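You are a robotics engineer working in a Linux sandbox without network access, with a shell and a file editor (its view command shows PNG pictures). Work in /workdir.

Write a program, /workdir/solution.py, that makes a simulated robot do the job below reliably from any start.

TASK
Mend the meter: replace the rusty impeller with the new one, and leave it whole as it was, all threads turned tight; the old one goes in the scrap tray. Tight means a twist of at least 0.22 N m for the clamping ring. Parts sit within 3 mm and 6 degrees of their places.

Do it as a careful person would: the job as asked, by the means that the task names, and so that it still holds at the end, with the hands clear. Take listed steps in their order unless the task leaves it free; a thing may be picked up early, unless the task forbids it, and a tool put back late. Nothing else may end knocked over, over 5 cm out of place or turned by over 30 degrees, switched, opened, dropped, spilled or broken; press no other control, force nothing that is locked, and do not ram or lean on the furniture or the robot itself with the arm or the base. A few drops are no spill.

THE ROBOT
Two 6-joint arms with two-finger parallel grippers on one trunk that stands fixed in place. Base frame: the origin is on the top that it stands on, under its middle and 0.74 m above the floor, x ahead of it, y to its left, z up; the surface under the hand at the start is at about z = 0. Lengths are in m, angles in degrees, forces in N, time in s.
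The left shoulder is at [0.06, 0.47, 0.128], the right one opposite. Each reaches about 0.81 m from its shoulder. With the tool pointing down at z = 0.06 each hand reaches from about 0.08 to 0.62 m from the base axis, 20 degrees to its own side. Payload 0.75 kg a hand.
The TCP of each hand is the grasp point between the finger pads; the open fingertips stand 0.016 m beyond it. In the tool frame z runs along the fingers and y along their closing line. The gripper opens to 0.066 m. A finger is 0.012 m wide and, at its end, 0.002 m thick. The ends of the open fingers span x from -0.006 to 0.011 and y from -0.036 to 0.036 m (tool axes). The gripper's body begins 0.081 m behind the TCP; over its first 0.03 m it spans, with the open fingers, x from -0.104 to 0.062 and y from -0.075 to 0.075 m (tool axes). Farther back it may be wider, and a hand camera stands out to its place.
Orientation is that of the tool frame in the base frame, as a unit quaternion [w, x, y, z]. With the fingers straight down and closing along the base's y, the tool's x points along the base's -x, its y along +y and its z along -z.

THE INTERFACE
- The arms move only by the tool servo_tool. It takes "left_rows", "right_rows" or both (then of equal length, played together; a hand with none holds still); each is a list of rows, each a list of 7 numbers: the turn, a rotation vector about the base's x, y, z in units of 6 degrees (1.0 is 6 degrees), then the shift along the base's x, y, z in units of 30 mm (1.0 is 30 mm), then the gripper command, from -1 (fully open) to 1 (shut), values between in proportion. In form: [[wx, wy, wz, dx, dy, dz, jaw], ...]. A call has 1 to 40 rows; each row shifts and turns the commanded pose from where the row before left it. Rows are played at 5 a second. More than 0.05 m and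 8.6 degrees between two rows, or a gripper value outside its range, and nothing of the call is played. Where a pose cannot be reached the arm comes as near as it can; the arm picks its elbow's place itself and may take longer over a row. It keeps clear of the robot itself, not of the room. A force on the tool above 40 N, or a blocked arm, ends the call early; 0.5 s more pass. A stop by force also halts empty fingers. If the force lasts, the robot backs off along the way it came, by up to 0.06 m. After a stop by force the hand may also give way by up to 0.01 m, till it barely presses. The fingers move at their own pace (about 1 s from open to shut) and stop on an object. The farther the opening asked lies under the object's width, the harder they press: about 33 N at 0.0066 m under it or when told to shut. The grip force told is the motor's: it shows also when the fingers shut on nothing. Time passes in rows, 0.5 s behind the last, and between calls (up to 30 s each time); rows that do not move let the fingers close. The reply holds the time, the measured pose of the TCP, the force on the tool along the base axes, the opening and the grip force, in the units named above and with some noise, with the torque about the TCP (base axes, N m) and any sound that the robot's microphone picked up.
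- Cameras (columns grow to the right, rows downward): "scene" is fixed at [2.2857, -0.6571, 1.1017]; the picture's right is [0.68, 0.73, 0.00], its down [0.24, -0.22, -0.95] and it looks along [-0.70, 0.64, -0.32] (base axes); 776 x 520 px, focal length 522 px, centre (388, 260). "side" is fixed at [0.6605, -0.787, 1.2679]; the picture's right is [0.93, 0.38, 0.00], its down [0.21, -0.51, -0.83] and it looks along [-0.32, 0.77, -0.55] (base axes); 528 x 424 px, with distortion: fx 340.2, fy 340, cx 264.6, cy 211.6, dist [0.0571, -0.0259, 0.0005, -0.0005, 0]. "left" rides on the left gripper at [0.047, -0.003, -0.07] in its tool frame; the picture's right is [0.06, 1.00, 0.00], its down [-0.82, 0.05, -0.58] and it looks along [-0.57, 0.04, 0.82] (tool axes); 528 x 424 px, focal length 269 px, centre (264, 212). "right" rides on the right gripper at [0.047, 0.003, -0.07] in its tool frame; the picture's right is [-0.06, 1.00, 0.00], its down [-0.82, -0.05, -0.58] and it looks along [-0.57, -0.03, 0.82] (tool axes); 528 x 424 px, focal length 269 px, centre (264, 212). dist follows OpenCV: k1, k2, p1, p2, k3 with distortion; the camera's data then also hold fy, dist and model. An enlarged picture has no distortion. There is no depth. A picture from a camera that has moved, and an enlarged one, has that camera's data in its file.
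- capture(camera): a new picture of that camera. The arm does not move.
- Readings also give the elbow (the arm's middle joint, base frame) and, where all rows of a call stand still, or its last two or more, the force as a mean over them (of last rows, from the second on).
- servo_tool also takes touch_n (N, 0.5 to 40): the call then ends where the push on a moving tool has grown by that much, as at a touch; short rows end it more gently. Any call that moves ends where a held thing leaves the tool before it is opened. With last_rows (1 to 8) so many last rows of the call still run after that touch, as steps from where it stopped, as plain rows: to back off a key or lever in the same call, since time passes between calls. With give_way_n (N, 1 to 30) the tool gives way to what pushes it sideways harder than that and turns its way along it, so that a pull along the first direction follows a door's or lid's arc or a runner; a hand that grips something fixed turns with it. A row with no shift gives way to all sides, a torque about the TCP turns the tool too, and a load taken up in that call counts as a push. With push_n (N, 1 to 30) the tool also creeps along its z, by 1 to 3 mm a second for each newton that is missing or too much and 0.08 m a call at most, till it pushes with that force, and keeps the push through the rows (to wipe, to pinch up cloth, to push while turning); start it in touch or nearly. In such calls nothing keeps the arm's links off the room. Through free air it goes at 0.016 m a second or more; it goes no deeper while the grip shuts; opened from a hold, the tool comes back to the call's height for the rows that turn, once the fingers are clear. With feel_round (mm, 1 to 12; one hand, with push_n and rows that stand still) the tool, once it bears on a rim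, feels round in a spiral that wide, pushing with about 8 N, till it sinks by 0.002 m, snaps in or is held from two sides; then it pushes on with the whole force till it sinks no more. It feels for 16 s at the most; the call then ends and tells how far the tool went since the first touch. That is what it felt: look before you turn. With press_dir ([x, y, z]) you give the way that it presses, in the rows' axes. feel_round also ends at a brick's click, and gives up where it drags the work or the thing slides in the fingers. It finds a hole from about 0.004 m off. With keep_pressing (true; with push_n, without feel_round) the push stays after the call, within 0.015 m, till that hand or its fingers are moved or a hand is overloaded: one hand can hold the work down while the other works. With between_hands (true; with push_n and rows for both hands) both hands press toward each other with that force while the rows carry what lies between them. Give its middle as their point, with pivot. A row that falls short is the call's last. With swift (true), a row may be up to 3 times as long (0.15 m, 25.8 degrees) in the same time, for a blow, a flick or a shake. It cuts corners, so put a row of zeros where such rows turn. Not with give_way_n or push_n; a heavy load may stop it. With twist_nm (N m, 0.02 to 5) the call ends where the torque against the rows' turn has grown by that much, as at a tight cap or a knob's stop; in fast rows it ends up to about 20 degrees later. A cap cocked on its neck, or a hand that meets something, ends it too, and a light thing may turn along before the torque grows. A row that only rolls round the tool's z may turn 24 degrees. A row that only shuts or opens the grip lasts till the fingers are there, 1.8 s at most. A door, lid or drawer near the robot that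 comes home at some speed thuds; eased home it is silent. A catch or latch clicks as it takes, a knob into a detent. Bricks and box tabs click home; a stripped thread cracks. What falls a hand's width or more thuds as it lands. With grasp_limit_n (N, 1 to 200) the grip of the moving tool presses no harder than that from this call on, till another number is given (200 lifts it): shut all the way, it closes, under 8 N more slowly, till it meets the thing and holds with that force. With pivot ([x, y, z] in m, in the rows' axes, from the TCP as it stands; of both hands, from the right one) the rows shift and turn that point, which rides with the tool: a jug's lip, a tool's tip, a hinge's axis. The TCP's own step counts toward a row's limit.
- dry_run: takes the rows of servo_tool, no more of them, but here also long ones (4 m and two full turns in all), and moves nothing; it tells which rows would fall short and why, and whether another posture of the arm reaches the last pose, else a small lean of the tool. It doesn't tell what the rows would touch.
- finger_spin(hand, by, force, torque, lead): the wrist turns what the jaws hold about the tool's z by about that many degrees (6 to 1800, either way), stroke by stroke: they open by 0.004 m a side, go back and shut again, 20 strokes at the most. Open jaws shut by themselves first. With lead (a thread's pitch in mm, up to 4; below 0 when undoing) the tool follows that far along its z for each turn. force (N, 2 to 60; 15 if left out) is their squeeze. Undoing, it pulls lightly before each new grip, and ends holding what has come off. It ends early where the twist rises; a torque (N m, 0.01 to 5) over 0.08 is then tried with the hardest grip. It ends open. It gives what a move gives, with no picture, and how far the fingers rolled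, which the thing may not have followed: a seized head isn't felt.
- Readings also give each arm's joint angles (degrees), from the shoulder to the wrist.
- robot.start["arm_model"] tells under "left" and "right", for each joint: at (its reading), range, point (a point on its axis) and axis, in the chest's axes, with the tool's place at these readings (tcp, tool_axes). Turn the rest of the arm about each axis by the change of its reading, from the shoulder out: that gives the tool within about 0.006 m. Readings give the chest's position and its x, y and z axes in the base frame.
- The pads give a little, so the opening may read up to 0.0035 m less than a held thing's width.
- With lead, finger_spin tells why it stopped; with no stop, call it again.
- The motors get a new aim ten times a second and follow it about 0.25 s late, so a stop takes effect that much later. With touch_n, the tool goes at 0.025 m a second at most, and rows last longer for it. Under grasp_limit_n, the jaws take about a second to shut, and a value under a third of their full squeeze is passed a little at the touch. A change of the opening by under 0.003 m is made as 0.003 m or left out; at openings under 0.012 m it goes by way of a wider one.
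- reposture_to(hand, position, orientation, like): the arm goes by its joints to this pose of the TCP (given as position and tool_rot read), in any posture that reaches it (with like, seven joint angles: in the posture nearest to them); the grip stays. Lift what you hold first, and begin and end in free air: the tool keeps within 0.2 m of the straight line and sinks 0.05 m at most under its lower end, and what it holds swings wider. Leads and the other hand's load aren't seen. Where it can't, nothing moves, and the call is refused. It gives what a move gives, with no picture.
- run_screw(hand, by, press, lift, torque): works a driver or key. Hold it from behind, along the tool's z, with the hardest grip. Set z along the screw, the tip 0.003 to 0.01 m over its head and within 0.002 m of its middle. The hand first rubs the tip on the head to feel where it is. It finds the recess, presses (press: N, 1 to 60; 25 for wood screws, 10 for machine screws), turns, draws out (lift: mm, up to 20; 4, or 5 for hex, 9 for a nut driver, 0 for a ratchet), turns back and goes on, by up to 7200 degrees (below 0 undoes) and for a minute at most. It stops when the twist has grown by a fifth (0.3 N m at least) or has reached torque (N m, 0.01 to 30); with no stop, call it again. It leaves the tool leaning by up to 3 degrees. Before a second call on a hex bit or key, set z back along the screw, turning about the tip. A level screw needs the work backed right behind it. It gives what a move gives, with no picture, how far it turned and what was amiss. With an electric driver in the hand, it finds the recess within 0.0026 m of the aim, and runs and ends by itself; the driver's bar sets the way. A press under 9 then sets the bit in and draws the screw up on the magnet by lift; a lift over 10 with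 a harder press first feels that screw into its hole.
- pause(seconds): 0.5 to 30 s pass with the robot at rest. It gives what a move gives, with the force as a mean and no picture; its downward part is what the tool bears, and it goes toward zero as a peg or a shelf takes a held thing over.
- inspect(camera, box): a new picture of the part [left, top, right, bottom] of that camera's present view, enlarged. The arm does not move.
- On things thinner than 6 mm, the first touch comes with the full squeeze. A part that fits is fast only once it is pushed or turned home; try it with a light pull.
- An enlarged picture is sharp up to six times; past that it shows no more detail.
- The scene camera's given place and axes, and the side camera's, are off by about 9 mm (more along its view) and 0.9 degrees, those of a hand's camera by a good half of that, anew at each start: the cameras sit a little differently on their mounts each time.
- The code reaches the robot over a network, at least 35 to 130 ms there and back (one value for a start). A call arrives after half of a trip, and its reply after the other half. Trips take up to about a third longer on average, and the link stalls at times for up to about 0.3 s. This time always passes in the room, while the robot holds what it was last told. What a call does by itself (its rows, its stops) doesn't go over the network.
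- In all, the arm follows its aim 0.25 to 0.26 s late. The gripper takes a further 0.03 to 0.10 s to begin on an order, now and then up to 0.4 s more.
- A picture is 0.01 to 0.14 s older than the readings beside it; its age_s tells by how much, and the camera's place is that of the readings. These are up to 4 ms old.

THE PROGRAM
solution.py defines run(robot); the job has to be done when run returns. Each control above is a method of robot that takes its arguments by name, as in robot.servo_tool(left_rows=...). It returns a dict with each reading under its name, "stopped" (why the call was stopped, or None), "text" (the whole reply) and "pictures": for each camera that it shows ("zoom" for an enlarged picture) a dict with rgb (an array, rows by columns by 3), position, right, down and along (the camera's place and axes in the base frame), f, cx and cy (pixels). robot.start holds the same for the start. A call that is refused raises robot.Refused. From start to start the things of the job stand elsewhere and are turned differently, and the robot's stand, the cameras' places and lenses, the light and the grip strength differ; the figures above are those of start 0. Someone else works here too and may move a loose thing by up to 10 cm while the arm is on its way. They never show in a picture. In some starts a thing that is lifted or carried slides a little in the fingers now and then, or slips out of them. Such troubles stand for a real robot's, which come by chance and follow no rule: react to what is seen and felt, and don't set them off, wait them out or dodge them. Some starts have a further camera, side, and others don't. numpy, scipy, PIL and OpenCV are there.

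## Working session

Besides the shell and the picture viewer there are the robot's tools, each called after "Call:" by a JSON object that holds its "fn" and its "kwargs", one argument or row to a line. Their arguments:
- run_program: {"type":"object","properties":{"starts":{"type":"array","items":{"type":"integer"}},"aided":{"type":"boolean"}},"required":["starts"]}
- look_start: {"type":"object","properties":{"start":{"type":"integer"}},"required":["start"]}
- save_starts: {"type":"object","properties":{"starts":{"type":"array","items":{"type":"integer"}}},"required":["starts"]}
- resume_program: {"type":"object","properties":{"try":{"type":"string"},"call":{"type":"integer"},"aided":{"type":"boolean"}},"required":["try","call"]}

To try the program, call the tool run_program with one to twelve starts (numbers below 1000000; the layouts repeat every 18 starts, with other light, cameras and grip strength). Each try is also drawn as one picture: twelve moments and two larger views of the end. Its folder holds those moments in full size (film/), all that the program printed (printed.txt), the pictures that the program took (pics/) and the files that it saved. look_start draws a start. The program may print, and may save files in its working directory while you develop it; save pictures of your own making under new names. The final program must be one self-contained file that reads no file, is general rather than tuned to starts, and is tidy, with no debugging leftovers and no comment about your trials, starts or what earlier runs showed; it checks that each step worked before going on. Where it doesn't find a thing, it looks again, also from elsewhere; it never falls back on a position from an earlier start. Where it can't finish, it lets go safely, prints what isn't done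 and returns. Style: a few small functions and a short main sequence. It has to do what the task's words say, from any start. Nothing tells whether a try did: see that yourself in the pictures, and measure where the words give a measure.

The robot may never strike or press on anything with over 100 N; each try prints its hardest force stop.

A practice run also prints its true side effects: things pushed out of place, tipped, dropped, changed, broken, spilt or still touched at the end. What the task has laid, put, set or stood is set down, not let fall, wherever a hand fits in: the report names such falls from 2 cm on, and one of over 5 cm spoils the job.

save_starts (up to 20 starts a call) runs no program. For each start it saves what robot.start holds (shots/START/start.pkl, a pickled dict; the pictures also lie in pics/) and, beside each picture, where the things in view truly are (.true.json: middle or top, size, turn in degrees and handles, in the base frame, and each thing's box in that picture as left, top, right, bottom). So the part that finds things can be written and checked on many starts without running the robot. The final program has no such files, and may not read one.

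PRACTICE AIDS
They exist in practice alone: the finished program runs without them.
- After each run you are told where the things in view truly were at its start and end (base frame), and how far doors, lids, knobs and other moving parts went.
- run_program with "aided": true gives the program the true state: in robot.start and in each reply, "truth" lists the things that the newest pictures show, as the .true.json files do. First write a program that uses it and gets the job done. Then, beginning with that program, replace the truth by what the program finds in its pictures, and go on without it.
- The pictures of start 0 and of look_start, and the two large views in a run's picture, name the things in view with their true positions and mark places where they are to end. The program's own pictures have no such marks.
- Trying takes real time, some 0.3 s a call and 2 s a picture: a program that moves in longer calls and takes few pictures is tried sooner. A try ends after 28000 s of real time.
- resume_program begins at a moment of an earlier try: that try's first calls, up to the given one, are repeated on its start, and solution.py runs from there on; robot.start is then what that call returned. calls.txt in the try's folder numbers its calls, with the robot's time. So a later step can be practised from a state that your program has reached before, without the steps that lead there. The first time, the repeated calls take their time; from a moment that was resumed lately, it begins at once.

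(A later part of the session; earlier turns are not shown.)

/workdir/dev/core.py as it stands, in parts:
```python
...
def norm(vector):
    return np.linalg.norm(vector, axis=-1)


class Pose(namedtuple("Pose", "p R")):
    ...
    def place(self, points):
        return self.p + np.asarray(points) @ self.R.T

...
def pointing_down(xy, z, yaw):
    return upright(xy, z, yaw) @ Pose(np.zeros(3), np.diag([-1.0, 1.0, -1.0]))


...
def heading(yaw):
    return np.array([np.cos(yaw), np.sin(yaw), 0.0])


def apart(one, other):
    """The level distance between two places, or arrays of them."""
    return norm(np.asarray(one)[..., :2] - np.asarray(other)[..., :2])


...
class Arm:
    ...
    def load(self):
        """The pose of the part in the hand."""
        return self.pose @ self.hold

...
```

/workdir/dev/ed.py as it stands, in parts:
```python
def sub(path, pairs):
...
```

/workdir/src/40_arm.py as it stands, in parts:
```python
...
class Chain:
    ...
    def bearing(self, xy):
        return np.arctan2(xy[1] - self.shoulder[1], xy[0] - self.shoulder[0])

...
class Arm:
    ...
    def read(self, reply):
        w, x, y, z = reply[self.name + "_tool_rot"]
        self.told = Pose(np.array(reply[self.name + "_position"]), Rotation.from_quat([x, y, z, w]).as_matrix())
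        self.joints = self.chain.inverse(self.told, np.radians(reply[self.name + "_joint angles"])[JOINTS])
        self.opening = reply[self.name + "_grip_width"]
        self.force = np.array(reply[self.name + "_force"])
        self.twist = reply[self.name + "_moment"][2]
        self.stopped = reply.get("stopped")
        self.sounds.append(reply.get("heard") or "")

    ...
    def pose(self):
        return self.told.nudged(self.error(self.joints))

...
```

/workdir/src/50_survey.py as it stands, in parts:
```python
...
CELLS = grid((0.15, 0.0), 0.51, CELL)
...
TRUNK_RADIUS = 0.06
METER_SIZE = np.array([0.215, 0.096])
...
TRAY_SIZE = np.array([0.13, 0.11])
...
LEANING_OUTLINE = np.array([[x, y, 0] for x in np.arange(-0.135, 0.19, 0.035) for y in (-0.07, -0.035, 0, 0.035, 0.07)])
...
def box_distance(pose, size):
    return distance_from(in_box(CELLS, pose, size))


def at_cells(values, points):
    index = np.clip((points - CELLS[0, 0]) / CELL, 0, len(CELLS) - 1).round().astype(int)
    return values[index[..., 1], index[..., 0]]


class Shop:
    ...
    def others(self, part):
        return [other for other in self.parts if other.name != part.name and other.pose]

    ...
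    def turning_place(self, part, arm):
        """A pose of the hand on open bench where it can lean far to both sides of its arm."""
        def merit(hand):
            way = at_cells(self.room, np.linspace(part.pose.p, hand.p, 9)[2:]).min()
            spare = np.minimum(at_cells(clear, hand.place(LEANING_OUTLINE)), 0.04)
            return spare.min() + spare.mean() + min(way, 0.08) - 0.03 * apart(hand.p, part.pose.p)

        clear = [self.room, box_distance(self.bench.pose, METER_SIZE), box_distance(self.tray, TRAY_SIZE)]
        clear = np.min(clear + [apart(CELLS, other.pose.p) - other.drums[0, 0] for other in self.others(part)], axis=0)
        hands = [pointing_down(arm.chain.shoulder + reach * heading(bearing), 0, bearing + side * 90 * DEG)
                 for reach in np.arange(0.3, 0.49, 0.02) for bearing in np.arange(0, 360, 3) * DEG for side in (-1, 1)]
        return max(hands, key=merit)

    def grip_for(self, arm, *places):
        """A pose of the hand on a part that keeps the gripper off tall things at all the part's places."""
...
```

```bash
cd /workdir; cat dev/harness.py dev/drops.py dev/wrapper.py; cat solution.py; grep -n "561\|560" runs/046_start413/calls.txt | head; ls runs/046_start413; grep -v "glide\|look \|roll" runs/046_start413/log.txt | cut -c1-200 | tail -70
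```

```text
"""dev wrapper: logs calls, fits and truth; checkpoints"""
import sys; sys.path.insert(0,'/workdir/dev')
import core, pickle, time, os, traceback, shutil, copy
from core import *
np.set_printoptions(precision=4, suppress=True, linewidth=220)
U=np.repeat([1000,57.3],3)
NAMES={'meter hood':'hood','meter register':'register','clamping ring':'ring','sealing plate':'plate','new impeller':'new impeller','rusty impeller':'rusty impeller','scrap tray':'tray'}
HEIGHT={'hood':.054,'register':.026,'ring':.016,'plate':.028,'new impeller':.05,'rusty impeller':.05}
G=type('G',(),dict(n=0,t=0,depth=0,truth={},seen={},shop=None,f=None,views=[],fits=[],glides=[],scores=[],fallen=[]))
def say(*a): print(f'{G.n:4d} {G.t:6.1f}',' '*G.depth,*a,file=G.f,flush=True)
def r1(x,k=1): return np.round(np.asarray(x)*k,1)
class Robot:
    def __init__(s,robot): s.robot=robot; s.start=robot.start; s.Refused=robot.Refused
    def __getattr__(s,n):
        def call(**kw):
            r=getattr(s.robot,n)(**kw); G.n+=1; G.t=r.get('time_s',G.t); G.reply=r
            if r.get('stopped') or r.get('heard'): say('!!',r.get('stopped'),'| heard',r.get('heard'))
            if n=='capture':
                G.truth={NAMES[t['name']]:t for t in r.get('truth') or [] if t['name'] in NAMES}
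                for k,t in G.truth.items():
                    o=G.seen.get(k)
                    if k in('tray','new impeller') and o and norm(np.subtract(o['centre'],t['centre']))>.004 and t['foot_top_z'][0]<.003 and o['foot_top_z'][0]<.003: say('** MOVED',k,o['centre'],t['centre'],o['yaw'],t['yaw'])
                    if t['tilt']>12 and (not o or abs(o['tilt']-t['tilt'])>5): say('** TILTED',k,t['centre'],t['tilt'])
                    G.seen[k]=t
            return r
        return call
def brief(x):
    if isinstance(x,Part): return x.name
    if isinstance(x,Arm): return x.name
    if isinstance(x,Pose): return f'({r1(x.p,1000)} y{x.yaw/DEG:.0f} t{x.tilt/DEG:.1f})'
    if isinstance(x,float): return f'{x:.4g}'
    return ''
def trace(owner,name,after=None):
    f=getattr(owner,name)
    def g(*a,**k):
        if not after: say(name,*[b for b in map(brief,a) if b])
        G.depth+=1
        try: r=f(*a,**k)
        except Trouble as e:
            if not getattr(e,'told',0): e.told=1; say('XX',type(e).__name__,e)
            raise
        finally: G.depth-=1
        if after: after(r,*a,**k)
        return r
    g.__name__=name; setattr(owner,name,g)
def state(a): return f'p{r1(a.pose.p,1000)} wr{a.wrist(a.pose)/DEG:.0f}'+(f' lean{180-a.pose.tilt/DEG:.0f}' if a.pose.tilt<3 else '')+f' F{a.force} T{a.twist} w{a.opening*1000:.1f}'
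def a_glide(r,a,t,*x,**k):
    say('  glide',a.name[0],'miss',r1(t.step_to(a.pose)*U),state(a))
    G.glides.append(dict(n=G.n,arm=a.name,q=a.joints,want=G.path[-1],q0=G.path[0],lag=a.lag,lag0=G.lag0,rows=len(G.path)-1,F=a.force,lead=a.chain.inverse(a.command,a.joints)-a.joints))
def a_path(r,a,*x): G.path=r; G.lag0=a.lag
def a_state(n): return lambda r,a,*x,**k: say(' ',n,a.name[0],*[brief(float(v)) for v in x],*k,state(a))
def a_fit(r,view,part,guess,*x,**k):
    t=G.truth.get(part.name); e=''
    if t and r: e=f"err {r1(r.place([0,0,HEIGHT[part.name]/2-part.grip])-t['centre'],1000)} tilt {r.tilt/DEG:.1f}/{t['tilt']} yaw {r.yaw/DEG:.0f}/{t['yaw']}"
    elif t: e=f"TRUE {t['centre']} tilt {t['tilt']}"
    say('FIT' if r else 'NOFIT',part.name,'pic',view.n,np.round(G.scores,2),'step',r1(guess.step_to(r)*U) if r else brief(guess),e)
    G.scores=[]
    G.fits.append(dict(n=view.n,part=part.name,guess=tuple(guess),args=x,result=r and tuple(r),truth=t))
def a_fallen(r,views,part,place):
    t=G.seen.get(part.name); e=t and f"TRUE {t['centre']} tilt {t['tilt']}"
    if t and r: e+=f" err {r1(r.place([0,0,HEIGHT[part.name]/2-part.grip])-t['centre'],1000)} tilt {r.tilt/DEG:.0f} foot {part.foot(r)*1000:.0f}"
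    say('FALLEN' if r else 'NOFALLEN',part.name,[v.n for v in views],r1(place,1000),np.round(G.scores[-3:],2),e); G.scores=[]
    G.fallen.append(dict(ns=[v.n for v in views],part=part.name,place=place,result=r and tuple(r),truth=t))
def a_picture(v,a): v.n=G.n; v.before=v.pose; G.views.append(dict(n=G.n,arm=a.name,f=v.f,centre=v.centre,view=v,truth=G.truth,opening=a.opening,part=a.part and a.part.name))
def a_look(v,a): say('  look',v.n,r1(v.before.step_to(v.pose)*U),'' if a.views and a.views[-1].n==v.n else 'UNLOCATED')
def a_survey(r,shop):
    T=G.seen; say('survey',brief(shop.bench.pose),T.get('hood',{}).get('centre'),'tray',brief(shop.tray),T.get('tray',{}).get('centre'),'new',brief(shop.parts[-1].pose),T.get('new impeller',{}).get('centre'))
def checkpoint(shop,k):
    arms=shop.arms; robots=[a.robot for a in arms]
    for a in arms:
        a.robot=None
        for v in a.views: v.rgb=v.light=v.tint=v.wood=v.clear=None
    pickle.dump((G.n,k,shop),open(f'ck{k}.pkl','wb'))
    for a,r in zip(arms,robots): a.robot=r
    say('CKPT',k,G.n)
def install():
    for n in 'lay_aside scrap refit pick put recover take_hold lower let_go unscrew screw_on snap_on withdraw calibrate measure_meter confirm'.split()+EXTRA:
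        if hasattr(core,n): trace(core,n)
    for n in 'sweep make_way choose_sighting'.split():
        if hasattr(Shop,n): trace(Shop,n)
    trace(Arm,'glide',a_glide); trace(Arm,'path',a_path); trace(core,'best_fit',lambda r,*a:G.scores.append(r[0])); trace(Arm,'picture',a_picture); trace(Arm,'look',a_look); trace(core,'fit_part',a_fit); trace(core,'survey',a_survey); trace(core,'fit_fallen',a_fallen)
    for n in('push','roll','set_opening'): trace(Arm,n,a_state(n))
    core.print=lambda *a:(print(*a),say('PRINT',*a))
EXTRA='settle find_again search stand_up lift_fallen set_down pinch'.split()
def dump():
    arms={a.name:a for a in G.shop.arms} if G.shop else {}
    for d in G.views:
        v=d.pop('view'); d['pose']=tuple(v.pose); a=arms[d['arm']]; d['mount']=tuple(a.mount); d['wood']=a.wood
    pickle.dump(dict(fallen=G.fallen,views=G.views,fits=G.fits,glides=G.glides,meter=G.shop and G.shop.bench.pose and tuple(G.shop.bench.pose)),open('views.pkl','wb'))
def runner(resume=None,stop=99,then=None):
    def run(robot):
        G.f=open('log.txt','w'); shutil.copy('/workdir/dev/core.py','core_used.txt'); install(); robot=Robot(robot); k0=0
        realShop,realplan,realsurvey=core.Shop,core.plan,core.survey
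        if resume:
            G.n,k0,shop=pickle.load(open('/workdir/runs/'+resume+'.pkl','rb'))
            for a in shop.arms: a.robot=robot; a.lag=getattr(a,'lag',np.zeros(6))
            for p,q in zip(shop.parts,make_parts()): p.__dict__.update({k:v for k,v in q.__dict__.items() if k not in('pose','dial','turns')}); p.turns=getattr(p,'turns',q.turns*(k0<3))
            core.survey=lambda shop:None
        else: shop=Shop(robot)
        G.shop=shop; core.Shop=lambda robot:shop
        def plan(shop):
            core.Shop=realShop
            def wrap_(k,action):
                def g(shop,part): checkpoint(shop,k); action(shop,part)
                g.__name__=action.__name__; return g
            steps=[(wrap_(k,a),p) for k,(a,p) in enumerate(realplan(shop))][k0:stop]
            return steps+([(then,shop.parts[0])] if then else [])
        core.plan=plan; t0=time.process_time()
        try: core.run(robot)
        except Exception: say(traceback.format_exc()); raise
        finally: say('END cpu %.0f rss %d'%(time.process_time()-t0,__import__('resource').getrusage(0).ru_maxrss>>10)); dump()
    return run
"""practice only: drop each part on purpose and take pictures of it"""
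from harness import *
import harness
def lean_to(arm,phi,speed=0.15):
    p=arm.pose; arm.glide(pointing_down(p.p,p.p[2],p.yaw)@Pose(np.zeros(3),turn([0,phi,0])),speed)
def looks(shop,arm,place,z):
    arm.picture,keep=None,None; del arm.picture
    way = 1 if arm.wrist(arm.pose) < 0 else -1
    shop.travel(arm, pointing_down(place, z, arm.chain.bearing(place) - way * WRIST_RANGE), z)
    views=[arm.look()]
    for _ in range(5):
        arm.roll(way*60*DEG); views.append(arm.look())
    return [v.n for v in views]
OUT=[]
def drop(shop,part):
    rng=np.random.default_rng(int(abs(shop.bench.pose.p[0])*1e7)%100000+len(OUT))
    arm=shop.arm_for(upright(part.pose.p,part.entry+HEADROOM))
    try:
        goal=shop.free_spot(part,[arm])
        core.pick(shop,arm,part,goal)
        share=rng.uniform(.75,1) if part.name in('hood','register','ring') else rng.uniform(.3,1)
        p=arm.pose; xy=p.p+share*(goal.p-p.p)
        z=max(p.p[2],0.13)
        shop.travel(arm,pointing_down(xy,z,arm.chain.bearing(xy)+np.sign(arm.wrist(p))*90*DEG),z)
        lean_to(arm,rng.choice([-1,1])*rng.uniform(8,30 if part.name in("hood","register") else 45)*DEG)
        arm.set_opening(0.066); arm.part=None; part.turns=0
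        arm.rise(0.2)
        G.seen.pop(part.name,None)
        far=looks(shop,arm,shop.roomy(arm.pose.p),0.2); t=G.seen.get(part.name); close=None
        if t:
            c=np.array(t['centre']); part.pose=upright(c,part.grip)
            a=shop.arm_for(upright(c,0.15))
            if a and c[2]>0:
                shop.make_way(a); close=looks(shop,a,shop.roomy(c+rng.normal(size=3)*.005),0.15); t=G.seen.get(part.name)
        say('DROP',part.name,t)
        OUT.append(dict(part=part.name,far=far,close=close,truth=t,others={q.name:tuple(q.pose) for q in shop.parts if q.pose and q is not part},tray=tuple(shop.tray),at=xy,room=shop.room))
        pickle.dump(OUT,open('drops.pkl','wb'))
    except Trouble as e:
        say('SKIP',part.name,e); arm.set_opening(0.066); arm.part=None; arm.rise(0.2)
def dropper():
    core.plan=lambda shop:[(drop,p) for p in shop.parts]
    return runner()
def righting(names):
    def then(shop,_):
        for part in shop.parts:
            if part.name[:3] in names:
                try:
                    arm=shop.arm_for(part.pose.raised(.1)); shop.make_way(arm); shop.travel(arm,pointing_down(shop.roomy(part.pose.p),.2,arm.chain.bearing(part.pose.p)),.2)
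                    core.find_again(shop,arm,part)
                    arm=shop.working; shop.travel(arm,pointing_down(part.pose.p,.12,arm.pose.yaw),.15); core.sight(arm.look(),part)
                except Trouble as e: say('FAILED',e); arm=shop.working; arm.set_opening(.066); arm.rise(.2)
    return then
import sys; sys.path.insert(0,'/workdir/dev')
from harness import *
run=runner()
import sys; sys.path.insert(0,'/workdir/dev')
from drops import *
run=runner('045_start413/ck5',5,righting(['reg','rin','pla','rus']))
358:358 560.8 s servo_tool
560:560 908.7 s servo_tool
561:561 908.8 s capture
calls.txt
core_used.txt
film
film.png
log.txt
pics
printed.txt
solution.py
views.pkl
 417  673.5    set_down left ring ([364.3 371.    0. ] y-108 t180.0) 1.571 -0.9076
 422  681.5       push l 3 p[369.3 375.   35.6] wr-91 lean52 F[-7.9  0.5  7. ] T-0.01 w57.1
 423  682.7       set_opening l 0.066 p[370.1 374.9  34.4] wr-91 lean52 F[-6.9 -1.1  2.3] T0.14 w66.0
 426  687.1      ** TILTED ring [0.375, 0.365, 0.029] 90
 426  687.1    NOFIT ring pic 426 [0.04 0.18 0.08 0.17] step ([368.7 370.7  28.7] y-108 t90.0) TRUE [0.375, 0.365, 0.029] tilt 90
 426  687.1    pinch left ring -1.885 0.6632
 431  696.6       set_opening l 0 p[367.8 365.   33.8] wr-89 lean38 F[-2.8  0.5 -0.2] T0.0 w56.9
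 432  698.1    set_down left ring ([364.3 371.    0. ] y-108 t180.0) -0.9076
 437  706.1       push l 3 p[365.  375.5  16.8] wr-91 lean52 F[-1.4 -0.2  6.1] T-0.09 w56.9
 438  707.3       set_opening l 0.066 p[366.6 375.7  17.1] wr-90 lean52 F[ 0.2 -0.5  4.6] T-0.12 w65.8
 442  711.8  FIT ring pic 442 [0.55 0.55] step [-0.5  0.5  0.   0.   0.   0. ] err [-1.2  2.9  0. ] tilt 0.0/0 yaw -0/62.0
 442  711.8  make_way left
 446  719.7  find_again left plate
 446  719.7   search left plate
 446  719.7    sweep left 0.2
 459  737.3    make_way left
 459  737.3    sweep left 0.15
 471  751.7    FALLEN plate [461, 465, 469] [  0. 243.   0.] [0.54 0.53 0.54] TRUE [-0.005, 0.242, 0.017] tilt 122 err [ 0.8 -0.1 -2.1] tilt 123 foot -1
 471  751.7   stand_up left plate
 471  751.7    lift_fallen left plate
 472  763.6       set_opening l 0.0636 p[  1.6 241.2 150.3] wr149 F[-0.1 -1.8  0.7] T-0.06 w66.0
 475  771.5     pinch left plate -2.672 0
 482  779.5        set_opening l 0 p[ -0.2 243.   27.3] wr-48 F[ 2.4 -0.5  3.4] T-0.05 w41.9
 484  782.3    set_down left plate ([534.1 545.    0. ] y-81 t180.0) 2.129 -0.02091
 490  793.5       push l 3 p[535.  542.3  27.3] wr-90 F[1.9 0.1 7.3] T0.04 w41.9
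 491  794.9       set_opening l 0.0636 p[534.7 543.1  26.1] wr-90 F[ 0.8 -0.4  3.3] T0.02 w64.0
 494  797.8    FIT plate pic 494 [0.15 0.21 0.25 0.46] step [-10.   -1.1   1.4   5.5  -5.5  10.1] err [-3.8  5.2  0.9] tilt 125.7/121 yaw -71/-176.0
 494  797.8    pinch left plate -1.414 0.6632
 498  804.8       set_opening l 0 p[528.3 536.7  26.2] wr-89 lean38 F[-10.5   1.9   0.4] T-0.05 w42.8
 499  806.2    set_down left plate ([534.1 545.    0. ] y-81 t180.0) 0.5585 -0.9076
 504  814.1       push l 3 p[532.7 550.   22.8] wr-90 lean52 F[0.9 1.5 6.8] T-0.13 w42.8
 505  815.6       set_opening l 0.0636 p[532.  550.7  19.2] wr-90 lean52 F[-1.3 -0.7  2.7] T0.08 w63.8
 509  820.1  FIT plate pic 509 [0.52 0.52] step [-4.2  1.9  0.   0.   0.   0. ] err [-3.5  4.1 -0. ] tilt 0.0/0 yaw -0/-131.0
 509  820.1  make_way left
 513  830.4  find_again left rusty impeller
 513  830.4   search left rusty impeller
 513  830.4    sweep left 0.2
 526  848.0    make_way left
 526  848.0    sweep left 0.15
 538  862.5    FALLEN rusty impeller [528, 532, 536] [-138.  156.    0.] [0.19 0.24 0.24] TRUE [-0.144, 0.16, 0.014] tilt 107 err [ 3.  -1.5 -3. ] tilt 108 foot -3
 538  862.5   stand_up left rusty impeller
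 538  862.5    lift_fallen left rusty impeller
 539  878.1       set_opening l 0.0276 p[-138.4  156.4  146.6] wr-149 F[0.3 0.2 1. ] T0.02 w27.8
 542  881.6     pinch left rusty impeller -3.974 0
 549  889.2        set_opening l 0 p[-145.8  163.    18.8] wr-104 F[3.1 2.8 0.8] T0.09 w11.4
 551  892.0    set_down left rusty impeller ([-201.4   67.3    0. ] y-33 t180.0) 1.868 -0.02064
 557  904.6       push l 3 p[-200.5   62.6   19.2] wr90 F[ 0.9  0.3 11.7] T-0.08 w11.4
 558  905.9       set_opening l 0.0276 p[-201.7   60.8   16.2] wr90 F[-1.1 -1.1  3.3] T0.07 w27.6
 561  908.7    FIT rusty impeller pic 561 [0.34 0.35 0.36 0.36] step [1.2 2.8 0.1 0.  0.  0. ] err [ 4.4 -2.7  0.3] tilt 107.0/107 yaw -33/-33.0
 561  908.7    pinch left rusty impeller -0.576 0.6632
 579  928.2       set_opening l 0 p[-197.3   56.9   31. ] wr89 lean32 F[1.6 6.8 0.9] T0.09 w0.0
 579  928.2     XX Mishap the fingers missed the fallen rusty impeller
 579  928.2  FAILED the fingers missed the fallen rusty impeller
 580  930.1    set_opening l 0.066 p[-197.4   56.5   30.9] wr90 lean32 F[0.7 6.6 0.6] T0.07 w66.0
 581  930.9   XX Mishap the robot refused a call: row 1 steps farther than a row can; nothing moved
 581  930.9  PRINT Stopped: the robot refused a call: row 1 steps farther than a row can; nothing moved. Not done: then hood
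 581  930.9  withdraw
 581  930.9   make_way
 582  931.8     XX Mishap the robot refused a call: row 7 steps farther than a row can; nothing moved
 582  931.8   PRINT The hands are not yet clear: the robot refused a call: row 7 steps farther than a row can; nothing moved
 582  931.8   make_way
 583  932.8     XX Mishap the robot refused a call: row 7 steps farther than a row can; nothing moved
 583  932.8   PRINT The hands are not yet clear: the robot refused a call: row 7 steps farther than a row can; nothing moved
 583  932.8   make_way
 584  933.7     XX Mishap the robot refused a call: row 7 steps farther than a row can; nothing moved
 584  933.7   PRINT The hands are not yet clear: the robot refused a call: row 7 steps farther than a row can; nothing moved
 584  933.7   make_way
 585  934.7     XX Mishap the robot refused a call: row 7 steps farther than a row can; nothing moved
 585  934.7   PRINT The hands are not yet clear: the robot refused a call: row 7 steps farther than a row can; nothing moved
 585  934.7  END cpu 98 rss 566
```

```bash
cd /workdir; python3 - <<'E'
import pickle,glob,numpy as np
f=sorted(glob.glob('shots/*/start.pkl'))[0]
s=pickle.load(open(f,'rb'))
for n in 'left','right':
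    m=s['arm_model'][n]; print(n); 
    for k in m: print(' ',k,m[k])
d=pickle.load(open('runs/046_start413/views.pkl','rb'))
for g in d['glides'][-30:]: print(g['n'],np.round(np.degrees(g['q']),1),np.round(np.degrees(g['want']),1),np.round(np.degrees(g['lead']),1))
E
cat runs/046_start413/printed.txt | tail
```

```text
left
  at [51.0, 12.26, 0.01, 69.52, 0.02, 99.46, 50.68]
  range [[-175.0, 175.0], [-104.0, 70.0], [0.0, 0.0], [2.0, 178.0], [-175.0, 175.0], [-105.0, 126.0], [-175.0, 175.0]]
  point [[0.06, 0.47, -0.048], [0.06, 0.47, 0.0], [0.06, 0.47, 0.0], [0.1367, 0.3753, 0.2805], [0.2613, 0.2214, 0.3091], [0.3236, 0.1445, 0.3234], [0.3221, 0.1463, 0.2187]]
  axis [[0.0, 0.0, -1.0], [0.7771, 0.6293, 0.0], [0.0, 0.0, 0.0], [0.7771, 0.6293, 0.0], [-0.6229, 0.7691, -0.143], [0.7772, 0.6293, -0.0004], [0.0139, -0.0165, 0.9998]]
  slides [False, False, False, False, False, False, False]
  tcp [0.3209, 0.1478, 0.1237]
  tool_axes [[-0.9999, 0.0048, 0.0132], [0.005, 0.9999, 0.0165], [-0.0131, 0.0165, -0.9998]]
right
  at [59.9, 11.54, 0.0, 63.14, 0.11, 106.57, 59.43]
  range [[-175.0, 175.0], [-104.0, 70.0], [0.0, 0.0], [2.0, 178.0], [-175.0, 175.0], [-105.0, 126.0], [-175.0, 175.0]]
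  point [[0.06, -0.47, -0.048], [0.06, -0.47, 0.0], [0.06, -0.47, 0.0], [0.1194, -0.3676, 0.2821], [0.2161, -0.2007, 0.3349], [0.2645, -0.1173, 0.3613], [0.2631, -0.1192, 0.2566]]
  axis [[0.0, 0.0, 1.0], [-0.8652, 0.5015, 0.0], [0.0, 0.0, 0.0], [-0.8652, 0.5015, 0.0], [0.4837, 0.8344, 0.2642], [-0.8654, 0.5011, 0.0018], [-0.0125, -0.018, -0.9998]]
  slides [False, False, False, False, False, False, False]
  tcp [0.262, -0.1209, 0.1616]
  tool_axes [[-0.9999, -0.0079, 0.0119], [-0.0081, 0.9998, -0.0179], [-0.0117, -0.018, -0.9998]]
551 [ 122.9    1.2  102.9    4.1   76.4 -105.3] [ 123.     2.1  101.6    4.    77.1 -105.2] [-0.1 -1.5 -1.4 -0.1  0.8 -1.3]
552 [121.9  23.9  70.7   3.9  86.6  87.9] [121.7  23.3  71.4   4.3  86.2  88.5] [-0.4 -1.2 -0.3  0.3  0.2 -0.8]
553 [122.2  28.9  83.1   3.1  69.6  89.8] [122.3  28.5  83.5   2.9  69.   89.5] [ 0.3 -0.9  0.8  0.  -0.7 -1. ]
554 [122.5  29.4  84.6   2.5  66.8  90. ] [122.3  29.6  84.4   2.9  67.   89.6] [ 0.  -1.1  1.6  0.4 -1.1 -1.5]
555 [122.4  29.7  85.3   2.7  66.   89.6] [122.4  29.9  85.    2.5  65.9  89.9] [-0.3 -1.   1.3  0.2 -1.1 -1.1]
556 [122.4  30.6  84.9   2.5  65.5  89.9] [122.4  30.6  85.2   2.7  65.2  89.7] [-0.2 -1.4  1.3  0.4 -1.6 -1.4]
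559 [122.4  30.4  84.1   2.4  65.4  89.9] [122.4  30.2  84.2   2.5  65.4  89.7] [-0.3 -2.7  0.9  0.6 -1.  -1.5]
560 [108.6  35.4  81.   37.1  75.   63.6] [106.8  37.7  79.1  41.5  79.1  60.2] [-2.2  1.1 -1.1  5.   3.1 -5. ]
562 [108.6  35.5  80.8  37.1  75.2  63.5] [106.8  38.   80.2  41.8  78.1  59.4] [-3.8  3.5 -1.   9.9  5.5 -9.4]
563 [108.6  35.8  80.4  37.1  75.6  63.5] [106.8  38.   80.2  41.8  78.1  59.4] [ -5.4   5.4  -1.6  14.6   8.3 -13. ]
564 [108.6  35.9  80.2  37.1  75.7  63.6] [106.8  38.   80.2  41.8  78.1  59.4] [ -6.9   7.2  -1.5  19.5  10.7 -16.9]
565 [108.6  35.8  80.3  37.1  75.5  63.6] [106.8  38.   80.2  41.8  78.1  59.4] [ -8.2   8.9  -1.1  24.4  12.9 -21. ]
566 [108.6  35.9  80.3  37.1  75.6  63.5] [106.8  38.   80.2  41.8  78.1  59.4] [ -9.3  10.5  -0.1  29.4  14.7 -25.4]
567 [108.6  35.9  80.2  37.1  75.6  63.5] [106.8  38.   80.2  41.8  78.1  59.4] [-10.3  12.    1.2  34.6  16.4 -30. ]
568 [108.6  35.9  80.2  37.1  75.6  63.5] [106.8  38.   80.2  41.8  78.1  59.4] [-11.2  13.4   3.1  39.9  17.9 -35. ]
569 [108.5  35.9  80.3  37.1  75.6  63.5] [106.8  38.   80.2  41.8  78.1  59.4] [-11.7  14.7   5.2  45.4  19.3 -40.3]
570 [108.5  35.9  80.2  37.1  75.6  63.5] [106.8  38.   80.2  41.8  78.1  59.4] [-12.1  15.8   7.8  51.   20.6 -46. ]
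571 [108.5  35.9  80.2  37.1  75.6  63.5] [106.8  38.   80.2  41.8  78.1  59.4] [-12.2  16.9  10.6  56.7  22.  -51.9]
572 [108.5  35.9  80.2  37.1  75.6  63.5] [106.8  38.   80.2  41.8  78.1  59.4] [-12.1  17.8  13.7  62.8  23.5 -58.1]
573 [108.5  35.9  80.2  37.1  75.6  63.5] [106.8  38.   80.2  41.8  78.1  59.4] [-11.6  18.7  17.2  69.1  25.2 -64.4]
574 [108.5  35.9  80.1  37.1  75.6  63.5] [106.8  38.   80.2  41.8  78.1  59.4] [-10.7  19.5  20.9  75.6  27.2 -70.9]
575 [108.5  36.   80.1  37.1  75.6  63.5] [106.8  38.   80.2  41.8  78.1  59.4] [ -9.5  20.3  24.3  82.6  29.3 -77.4]
576 [108.5  36.   80.1  37.1  75.6  63.5] [106.8  38.   80.2  41.8  78.1  59.3] [ -7.7  21.   27.6  90.1  31.7 -83.7]
577 [108.5  36.   80.   37.1  75.7  63.5] [106.8  38.   80.2  41.8  78.1  59.3] [ -5.5  21.5  30.5  98.2  34.2 -89.6]
578 [108.5  36.   80.   37.1  75.7  63.5] [106.8  38.7  80.4  42.   77.4  58.8] [ -2.7  22.6  33.3 106.9  35.9 -95.7]
581 [108.5  35.9  80.1  37.1  75.7  63.5] [108.5  34.2  79.   36.7  78.   65.1] [  2.1  16.3  34.2 111.2  37.6 -94.5]
582 [108.5  36.   80.1  37.1  75.7  63.5] [108.5  34.2  79.   36.6  78.1  65.1] [  2.8  19.8  29.5 110.7  42.5 -94.8]
583 [108.5  36.   80.1  37.1  75.7  63.5] [108.5  34.2  79.   36.7  78.   65.1] [  3.   22.7  25.4 110.   46.2 -94.3]
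584 [108.5  36.   80.1  37.1  75.7  63.5] [108.5  34.2  79.   36.7  78.   65.1] [  3.2  25.3  21.1 109.4  49.6 -93.7]
585 [108.4  36.   80.1  37.2  75.7  63.4] [108.5  34.3  79.   36.7  78.1  65.1] [  3.5  27.9  16.5 108.8  52.6 -92.6]
Stopped: the robot refused a call: row 1 steps farther than a row can; nothing moved. Not done: then hood
The hands are not yet clear: the robot refused a call: row 7 steps farther than a row can; nothing moved
The hands are not yet clear: the robot refused a call: row 7 steps farther than a row can; nothing moved
The hands are not yet clear: the robot refused a call: row 7 steps farther than a row can; nothing moved
The hands are not yet clear: the robot refused a call: row 7 steps farther than a row can; nothing moved
```

View /workdir/runs/046_start413/film.png

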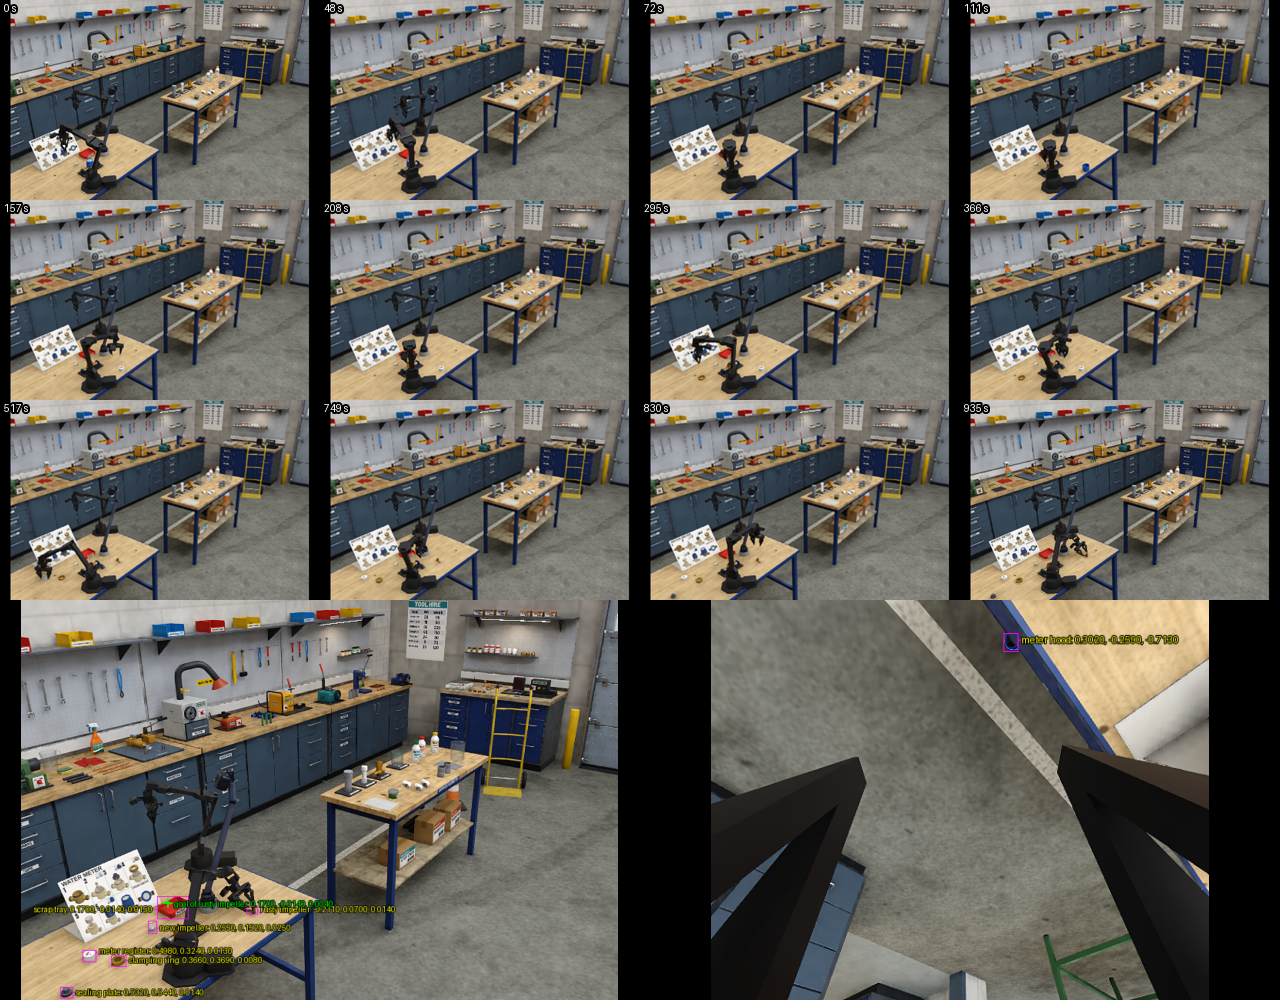

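```bash
cd /workdir; cat > solution.py <<'E'
import numpy as np
def run(robot):
    def go(rows):
        r=robot.servo_tool(left_rows=rows); print({k:r[k] for k in r if k in('left_position','left_tool_rot','stopped')}); print('TEXT',r['text'][:330].replace('\n',' | ')); print([k for k in r if not k.startswith(('left','right'))]); return r
    p=np.array(robot.start['left_position']); d=(np.array([0.08,0.03,0.2])-p)/0.03/12
    r=go([[0,0,0,*d,-1]]*12); print(r['text'])
    go([[0,0,0,*d,-1]]*2)
    for _ in range(4): go([[0,0,0,*(-d),-1]]*2)
E
```

```text
(no output)
```

Call:
{"fn": "run_program", "kwargs": {
  "starts": [0],
  "aided": true
}}

```text
start 0: the program ran to its end; ended at 8 s after 6 calls; force stops 0; side effects: none; picture: runs/047_start0/film.png
truly, at the start (base frame, m): new impeller middle [0.141, -0.167, 0.025], turned 99.0 degrees; meter register middle [0.245, 0.0, 0.087], turned 90.0 degrees; meter hood middle [0.245, 0.0, 0.077], turned 90.0 degrees; scrap top [0.02, 0.14, 0.004], turned 90.0 degrees; scrap tray middle [0.02, 0.14, 0.015], turned 90.0 degrees
truly, at the end (base frame, m): new impeller middle [0.141, -0.167, 0.025], turned 99.0 degrees; meter register middle [0.245, 0.0, 0.087], turned 90.0 degrees; meter hood middle [0.245, 0.0, 0.077], turned 90.0 degrees; scrap top [0.02, 0.14, 0.004], turned 90.0 degrees; scrap tray middle [0.02, 0.14, 0.015], turned 90.0 degrees; water meter leaflet middle [-0.184, -0.03, 0.133], turned 90.0 degrees
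_force: [1.3, 11.8, -4.0] | left_moment: [-0.08, -0.04, -0.09] | left_grip_width: 0.066 | left_grasp_force: 0.1 | left_joint angles: [92.4, 20.3, 0.0, 68.9, 0.0, 91.9, 91.8] | left_elbow: [0.0531, 0.3101, 0.3891] | right_position: [0.2615, -0.120
['stopped', 'text', 'time_s', 'chest position', 'chest axes', 'truth', 'pictures']
{'stopped': None, 'left_position': [0.08, 0.0297, 0.1946], 'left_tool_rot': [0.0, 0.001, 1.0, 0.016]}
TEXT time_s: 4.9 | left_position: [0.08, 0.0297, 0.1946] | left_tool_rot: [0.0, 0.001, 1.0, 0.016] | left_force: [0.1, -12.7, 2.3] | left_moment: [0.07, 0.0, 0.11] | left_grip_width: 0.066 | left_grasp_force: 0.1 | left_joint angles: [87.4, 17.5, 0.0, 72.9, 0.0, 91.4, 87.3] | left_elbow: [0.067, 0.3232, 0.3962] | right_position: [0.2615, -0.1209, 0.28
['stopped', 'text', 'time_s', 'chest position', 'chest axes', 'truth', 'pictures']
{'stopped': None, 'left_position': [0.1189, 0.0478, 0.2034], 'left_tool_rot': [-0.002, 0.002, 1.0, 0.013]}
TEXT time_s: 5.8 | left_position: [0.1189, 0.0478, 0.2034] | left_tool_rot: [-0.002, 0.002, 1.0, 0.013] | left_force: [2.0, -12.2, 1.7] | left_moment: [-0.15, -0.02, 0.1] | left_grip_width: 0.066 | left_grasp_force: 0.2 | left_joint angles: [82.1, 14.3, 0.0, 75.9, 0.0, 91.3, 81.8] | left_elbow: [0.078, 0.3398, 0.4041] | right_position: [0.2615, -0.120
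['stopped', 'text', 'time_s', 'chest position', 'chest axes', 'truth', 'pictures']
{'stopped': None, 'left_position': [0.1586, 0.0674, 0.2126], 'left_tool_rot': [-0.002, 0.001, 1.0, 0.012]}
TEXT time_s: 6.8 | left_position: [0.1586, 0.0674, 0.2126] | left_tool_rot: [-0.002, 0.001, 1.0, 0.012] | left_force: [2.1, -11.5, 3.0] | left_moment: [-0.11, -0.06, 0.07] | left_grip_width: 0.066 | left_grasp_force: 0.0 | left_joint angles: [76.3, 11.8, 0.0, 77.7, 0.0, 92.0, 76.1] | left_elbow: [0.088, 0.3539, 0.41] | right_position: [0.2616, -0.1209
['stopped', 'text', 'time_s', 'chest position', 'chest axes', 'truth', 'pictures']
{'stopped': None, 'left_position': [0.1996, 0.088, 0.2196], 'left_tool_rot': [-0.005, 0.001, 1.0, 0.015]}
TEXT time_s: 7.7 | left_position: [0.1996, 0.088, 0.2196] | left_tool_rot: [-0.005, 0.001, 1.0, 0.015] | left_force: [3.0, -6.7, -0.2] | left_moment: [-0.08, -0.03, 0.11] | left_grip_width: 0.066 | left_grasp_force: 0.0 | left_joint angles: [69.9, 10.5, 0.0, 78.2, 0.0, 93.1, 69.7] | left_elbow: [0.0989, 0.3639, 0.412] | right_position: [0.2616, -0.120
['stopped', 'text', 'time_s', 'chest position', 'chest axes', 'truth', 'pictures']
```

```bash
cd /workdir; cut -c1-200 runs/047_start0/printed.txt | head -8; cat > solution.py <<'E'
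import numpy as np
def run(robot):
    def go(rows):
        r=robot.servo_tool(left_rows=rows); print({k:r[k] for k in r if k in('left_position','left_tool_rot','stopped','left_force')}); print('TEXT',[l for l in r['text'].split('\n') if not l.startswith(('left_','right_','chest','time','truth'))][:3]); return r
    p=np.array(robot.start['left_position']); d=(np.array([0.1,0.0,0.2])-p)/0.03/12
    go([[0,0,0,*d,-1]]*12)
    go([[0,0,0,0,0,-1,-1]]*4)
    for _ in range(4): go([[0,0,0,-.3,0,0,-1]]*3)
    for _ in range(3): go([[0,0,0,0,0,.3,-1]]*2)
    for _ in range(5): go([[0,0,0,.3,0,0,-1]]*3)
E
```

```text
{'stopped': None, 'left_position': [0.0799, 0.0348, 0.2014], 'left_tool_rot': [0.0, 0.004, 1.0, 0.011]}
TEXT time_s: 3.0 | left_position: [0.0799, 0.0348, 0.2014] | left_tool_rot: [0.0, 0.004, 1.0, 0.011] | left_force: [-0.2, 10.0, -2.4] | left_moment: [0.13, -0.06, -0.11] | left_grip_width: 0.066 | lef
['stopped', 'text', 'time_s', 'chest position', 'chest axes', 'truth', 'pictures']
time_s: 3.0
left_position: [0.0799, 0.0348, 0.2014]
left_tool_rot: [0.0, 0.004, 1.0, 0.011]
left_force: [-0.2, 10.0, -2.4]
left_moment: [0.13, -0.06, -0.11]
```

Call:
{"fn": "run_program", "kwargs": {
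  "starts": [0],
  "aided": true
}}

```text
start 0: the program ran to its end; ended at 17 s after 14 calls; force stops 0; side effects: none; picture: runs/048_start0/film.png
truly, at the start (base frame, m): new impeller middle [0.141, -0.167, 0.025], turned 99.0 degrees; meter register middle [0.245, 0.0, 0.087], turned 90.0 degrees; meter hood middle [0.245, 0.0, 0.077], turned 90.0 degrees; scrap top [0.02, 0.14, 0.004], turned 90.0 degrees; scrap tray middle [0.02, 0.14, 0.015], turned 90.0 degrees
truly, at the end (base frame, m): new impeller middle [0.141, -0.167, 0.025], turned 99.0 degrees; meter register middle [0.245, 0.0, 0.087], turned 90.0 degrees; meter hood middle [0.245, 0.0, 0.077], turned 90.0 degrees; scrap top [0.02, 0.14, 0.004], turned 90.0 degrees; scrap tray middle [0.02, 0.14, 0.015], turned 90.0 degrees; water meter leaflet middle [-0.184, -0.03, 0.133], turned 90.0 degrees
ot's body; short by 0.004 m and 0.0 degrees)", "left joints allow a turn about the tool's z of: [30.0, -30.0]"]
{'stopped': None, 'left_position': [0.0603, 0.0016, 0.0791], 'left_tool_rot': [0.0, 0.004, 1.0, 0.01], 'left_force': [1.5, -5.7, 1.7]}
TEXT ["left hand out of reach, approached as far as the arm can: row 1 (row 1: the arm would meet the robot's body; short by 0.009 m and 0.0 degrees)", "left joints allow a turn about the tool's z of: [30.0, -30.0]"]
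{'stopped': None, 'left_position': [0.0602, 0.0017, 0.0791], 'left_tool_rot': [0.0, 0.004, 1.0, 0.01], 'left_force': [-0.2, -5.1, 1.6]}
TEXT ["left hand out of reach, approached as far as the arm can: row 1 (row 1: the arm would meet the robot's body; short by 0.009 m and 0.0 degrees)", "left joints allow a turn about the tool's z of: [30.0, -30.0]"]
{'stopped': None, 'left_position': [0.0601, 0.0055, 0.0866], 'left_tool_rot': [0.0, 0.004, 1.0, 0.023], 'left_force': [0.5, -0.2, -4.4]}
TEXT ["left joints allow a turn about the tool's z of: [40.0, -40.0]"]
{'stopped': None, 'left_position': [0.06, 0.0046, 0.104], 'left_tool_rot': [0.0, 0.004, 1.0, 0.023], 'left_force': [0.7, -0.7, -4.8]}
TEXT ["left joints allow a turn about the tool's z of: [50.0, -60.0]"]
{'stopped': None, 'left_position': [0.0598, 0.0036, 0.1216], 'left_tool_rot': [0.0, 0.004, 1.0, 0.023], 'left_force': [1.5, -1.5, -4.3]}
TEXT ["left joints allow a turn about the tool's z of: [150.0, -80.0]"]
{'stopped': None, 'left_position': [0.0834, 0.0039, 0.1236], 'left_tool_rot': [-0.001, 0.003, 1.0, 0.021], 'left_force': [-0.6, -1.1, -3.6]}
TEXT ["left joints allow a turn about the tool's z of: [260.0, -80.0]"]
{'stopped': None, 'left_position': [0.1101, 0.0039, 0.1284], 'left_tool_rot': [-0.002, 0.003, 1.0, 0.017], 'left_force': [-1.8, 5.1, -3.7]}
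TEXT ["left joints allow a turn about the tool's z of: [250.0, -90.0]"]
{'stopped': None, 'left_position': [0.1377, 0.004, 0.1341], 'left_tool_rot': [-0.002, 0.003, 1.0, 0.01], 'left_force': [-2.2, 11.1, -1.5]}
TEXT ["left joints allow a turn about the tool's z of: [250.0, -90.0]"]
{'stopped': None, 'left_position': [0.1644, 0.0043, 0.1332], 'left_tool_rot': [-0.002, 0.003, 1.0, 0.01], 'left_force': [-2.8, 11.2, -2.6]}
TEXT ["left joints allow a turn about the tool's z of: [250.0, -90.0]"]
{'stopped': None, 'left_position': [0.1916, 0.0035, 0.1329], 'left_tool_rot': [-0.003, 0.003, 1.0, 0.01], 'left_force': [-4.2, 12.2, -2.7]}
TEXT ["left joints allow a turn about the tool's z of: [240.0, -100.0]"]
```

```bash
cd /workdir; cut -c1-330 runs/048_start0/printed.txt
```

```text
{'stopped': None, 'left_position': [0.1003, 0.0031, 0.2007], 'left_tool_rot': [-0.001, 0.005, 1.0, 0.01], 'left_force': [-0.8, 12.0, -3.6]}
TEXT ["left joints allow a turn about the tool's z of: [260.0, -90.0]"]
{'stopped': None, 'left_position': [0.1008, 0.0003, 0.0863], 'left_tool_rot': [0.0, 0.004, 1.0, 0.005], 'left_force': [0.5, -0.2, 3.1]}
TEXT ["left joints allow a turn about the tool's z of: [260.0, -90.0]"]
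{'stopped': None, 'left_position': [0.0752, 0.0019, 0.0798], 'left_tool_rot': [0.0, 0.004, 1.0, 0.01], 'left_force': [0.6, -4.5, 1.1]}
TEXT ["left joints allow a turn about the tool's z of: [50.0, -50.0]"]
{'stopped': None, 'left_position': [0.0603, 0.0016, 0.0792], 'left_tool_rot': [0.0, 0.004, 1.0, 0.01], 'left_force': [0.8, -6.2, 1.8]}
TEXT ["left hand out of reach, approached as far as the arm can: row 2 (row 2: the arm would meet the robot's body; short by 0.004 m and 0.0 degrees)", "left joints allow a turn about the tool's z of: [30.0, -30.0]"]
{'stopped': None, 'left_position': [0.0603, 0.0016, 0.0791], 'left_tool_rot': [0.0, 0.004, 1.0, 0.01], 'left_force': [1.5, -5.7, 1.7]}
TEXT ["left hand out of reach, approached as far as the arm can: row 1 (row 1: the arm would meet the robot's body; short by 0.009 m and 0.0 degrees)", "left joints allow a turn about the tool's z of: [30.0, -30.0]"]
{'stopped': None, 'left_position': [0.0602, 0.0017, 0.0791], 'left_tool_rot': [0.0, 0.004, 1.0, 0.01], 'left_force': [-0.2, -5.1, 1.6]}
TEXT ["left hand out of reach, approached as far as the arm can: row 1 (row 1: the arm would meet the robot's body; short by 0.009 m and 0.0 degrees)", "left joints allow a turn about the tool's z of: [30.0, -30.0]"]
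{'stopped': None, 'left_position': [0.0601, 0.0055, 0.0866], 'left_tool_rot': [0.0, 0.004, 1.0, 0.023], 'left_force': [0.5, -0.2, -4.4]}
TEXT ["left joints allow a turn about the tool's z of: [40.0, -40.0]"]
{'stopped': None, 'left_position': [0.06, 0.0046, 0.104], 'left_tool_rot': [0.0, 0.004, 1.0, 0.023], 'left_force': [0.7, -0.7, -4.8]}
TEXT ["left joints allow a turn about the tool's z of: [50.0, -60.0]"]
{'stopped': None, 'left_position': [0.0598, 0.0036, 0.1216], 'left_tool_rot': [0.0, 0.004, 1.0, 0.023], 'left_force': [1.5, -1.5, -4.3]}
TEXT ["left joints allow a turn about the tool's z of: [150.0, -80.0]"]
{'stopped': None, 'left_position': [0.0834, 0.0039, 0.1236], 'left_tool_rot': [-0.001, 0.003, 1.0, 0.021], 'left_force': [-0.6, -1.1, -3.6]}
TEXT ["left joints allow a turn about the tool's z of: [260.0, -80.0]"]
{'stopped': None, 'left_position': [0.1101, 0.0039, 0.1284], 'left_tool_rot': [-0.002, 0.003, 1.0, 0.017], 'left_force': [-1.8, 5.1, -3.7]}
TEXT ["left joints allow a turn about the tool's z of: [250.0, -90.0]"]
{'stopped': None, 'left_position': [0.1377, 0.004, 0.1341], 'left_tool_rot': [-0.002, 0.003, 1.0, 0.01], 'left_force': [-2.2, 11.1, -1.5]}
TEXT ["left joints allow a turn about the tool's z of: [250.0, -90.0]"]
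{'stopped': None, 'left_position': [0.1644, 0.0043, 0.1332], 'left_tool_rot': [-0.002, 0.003, 1.0, 0.01], 'left_force': [-2.8, 11.2, -2.6]}
TEXT ["left joints allow a turn about the tool's z of: [250.0, -90.0]"]
{'stopped': None, 'left_position': [0.1916, 0.0035, 0.1329], 'left_tool_rot': [-0.003, 0.003, 1.0, 0.01], 'left_force': [-4.2, 12.2, -2.7]}
TEXT ["left joints allow a turn about the tool's z of: [240.0, -100.0]"]
```

```bash
cd /workdir/dev; python3 - <<'E'
from ed import sub
sub('40_arm.py',[('''        self.stopped = reply.get("stopped")
''','''        short = "out of reach" in reply.get("text", "")
        self.stopped = reply.get("stopped") or ("the arm cannot get there" if short else None)
''')])
sub('50_survey.py',[(('''        def merit(hand):
            way''','''        return max(hands, key=merit)'''),'''        def merit(hand):
            way = at_cells(self.room, np.linspace(part.pose.p, hand.p, 9)[2:]).min()
            spare = np.minimum(at_cells(clear, hand.place(LEANING_OUTLINE)), 0.03)
            return spare.min() + spare.mean() + min(way, 0.08) - 0.04 * apart(hand.p, part.pose.p)

        clear = [self.room, norm(CELLS) - 2 * TRUNK_RADIUS]
        clear += [box_distance(self.bench.pose, METER_SIZE), box_distance(self.tray, TRAY_SIZE)]
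        clear = np.min(clear + [apart(CELLS, other.pose.p) - other.drums[0, 0] for other in self.others(part)], axis=0)
        bearings = np.clip(arm.chain.bearing(part.pose.p) + np.arange(-90, 91, 3) * DEG, -150 * DEG, 150 * DEG)
        hands = [pointing_down(arm.chain.shoulder + reach * heading(bearing), 0, bearing + side * 90 * DEG)
                 for reach in np.arange(0.3, 0.49, 0.02) for bearing in bearings for side in (-1, 1)]
''')])
E
sed -n '/def turning_place/,/def grip_for/p' ../src/50_survey.py; cat ed.py; grep -h "DROP\|CKPT" ../runs/045_start411/log.txt | cut -c1-220
```

```text
    def turning_place(self, part, arm):
        """A pose of the hand on open bench where it can lean far to both sides of its arm."""
        def merit(hand):
            way = at_cells(self.room, np.linspace(part.pose.p, hand.p, 9)[2:]).min()
            spare = np.minimum(at_cells(clear, hand.place(LEANING_OUTLINE)), 0.03)
            return spare.min() + spare.mean() + min(way, 0.08) - 0.04 * apart(hand.p, part.pose.p)

        clear = [self.room, norm(CELLS) - 2 * TRUNK_RADIUS]
        clear += [box_distance(self.bench.pose, METER_SIZE), box_distance(self.tray, TRAY_SIZE)]
        clear = np.min(clear + [apart(CELLS, other.pose.p) - other.drums[0, 0] for other in self.others(part)], axis=0)
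        bearings = np.clip(arm.chain.bearing(part.pose.p) + np.arange(-90, 91, 3) * DEG, -150 * DEG, 150 * DEG)
        hands = [pointing_down(arm.chain.shoulder + reach * heading(bearing), 0, bearing + side * 90 * DEG)
                 for reach in np.arange(0.3, 0.49, 0.02) for bearing in bearings for side in (-1, 1)]
        return max(hands, key=merit)

    def grip_for(self, arm, *places):
def sub(path, pairs):
    path='/workdir/src/'+path; s=open(path).read()
    for a,b in pairs:
        if isinstance(a,tuple):
            i=s.index(a[0]); j=s.index(a[1],i) if a[1] else len(s); s=s[:i]+b+s[j:]
        else:
            assert s.count(a)==1,(path,a,s.count(a)); s=s.replace(a,b)
    open(path,'w').write(s)
  41   62.0  CKPT 0 41
  82  116.0  DROP hood {'name': 'meter hood', 'centre': [0.491, -0.202, 0.027], 'size': [0.065, 0.065, 0.054], 'yaw': 85.0, 'tilt': 180, 'foot_top_z': [0.0, 0.054]}
  82  116.0  CKPT 1 82
 125  172.0  DROP register {'name': 'meter register', 'centre': [0.391, -0.091, 0.024], 'size': [0.048, 0.048, 0.026], 'yaw': 39.0, 'tilt': 90, 'foot_top_z': [-0.008, 0.056]}
 125  172.0  CKPT 2 125
 196  305.3  DROP ring None
 196  305.3  CKPT 3 196
 239  361.6  DROP plate {'name': 'sealing plate', 'centre': [0.139, -0.108, 0.017], 'size': [0.043, 0.043, 0.028], 'yaw': -46.0, 'tilt': 122, 'foot_top_z': [-0.013, 0.047]}
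 239  361.6  CKPT 4 239
 282  419.1  DROP rusty impeller {'name': 'rusty impeller', 'centre': [0.161, -0.127, 0.025], 'size': [0.035, 0.036, 0.05], 'yaw': 134.0, 'tilt': 180, 'foot_top_z': [0.0, 0.05]}
 282  419.1  CKPT 5 282
```

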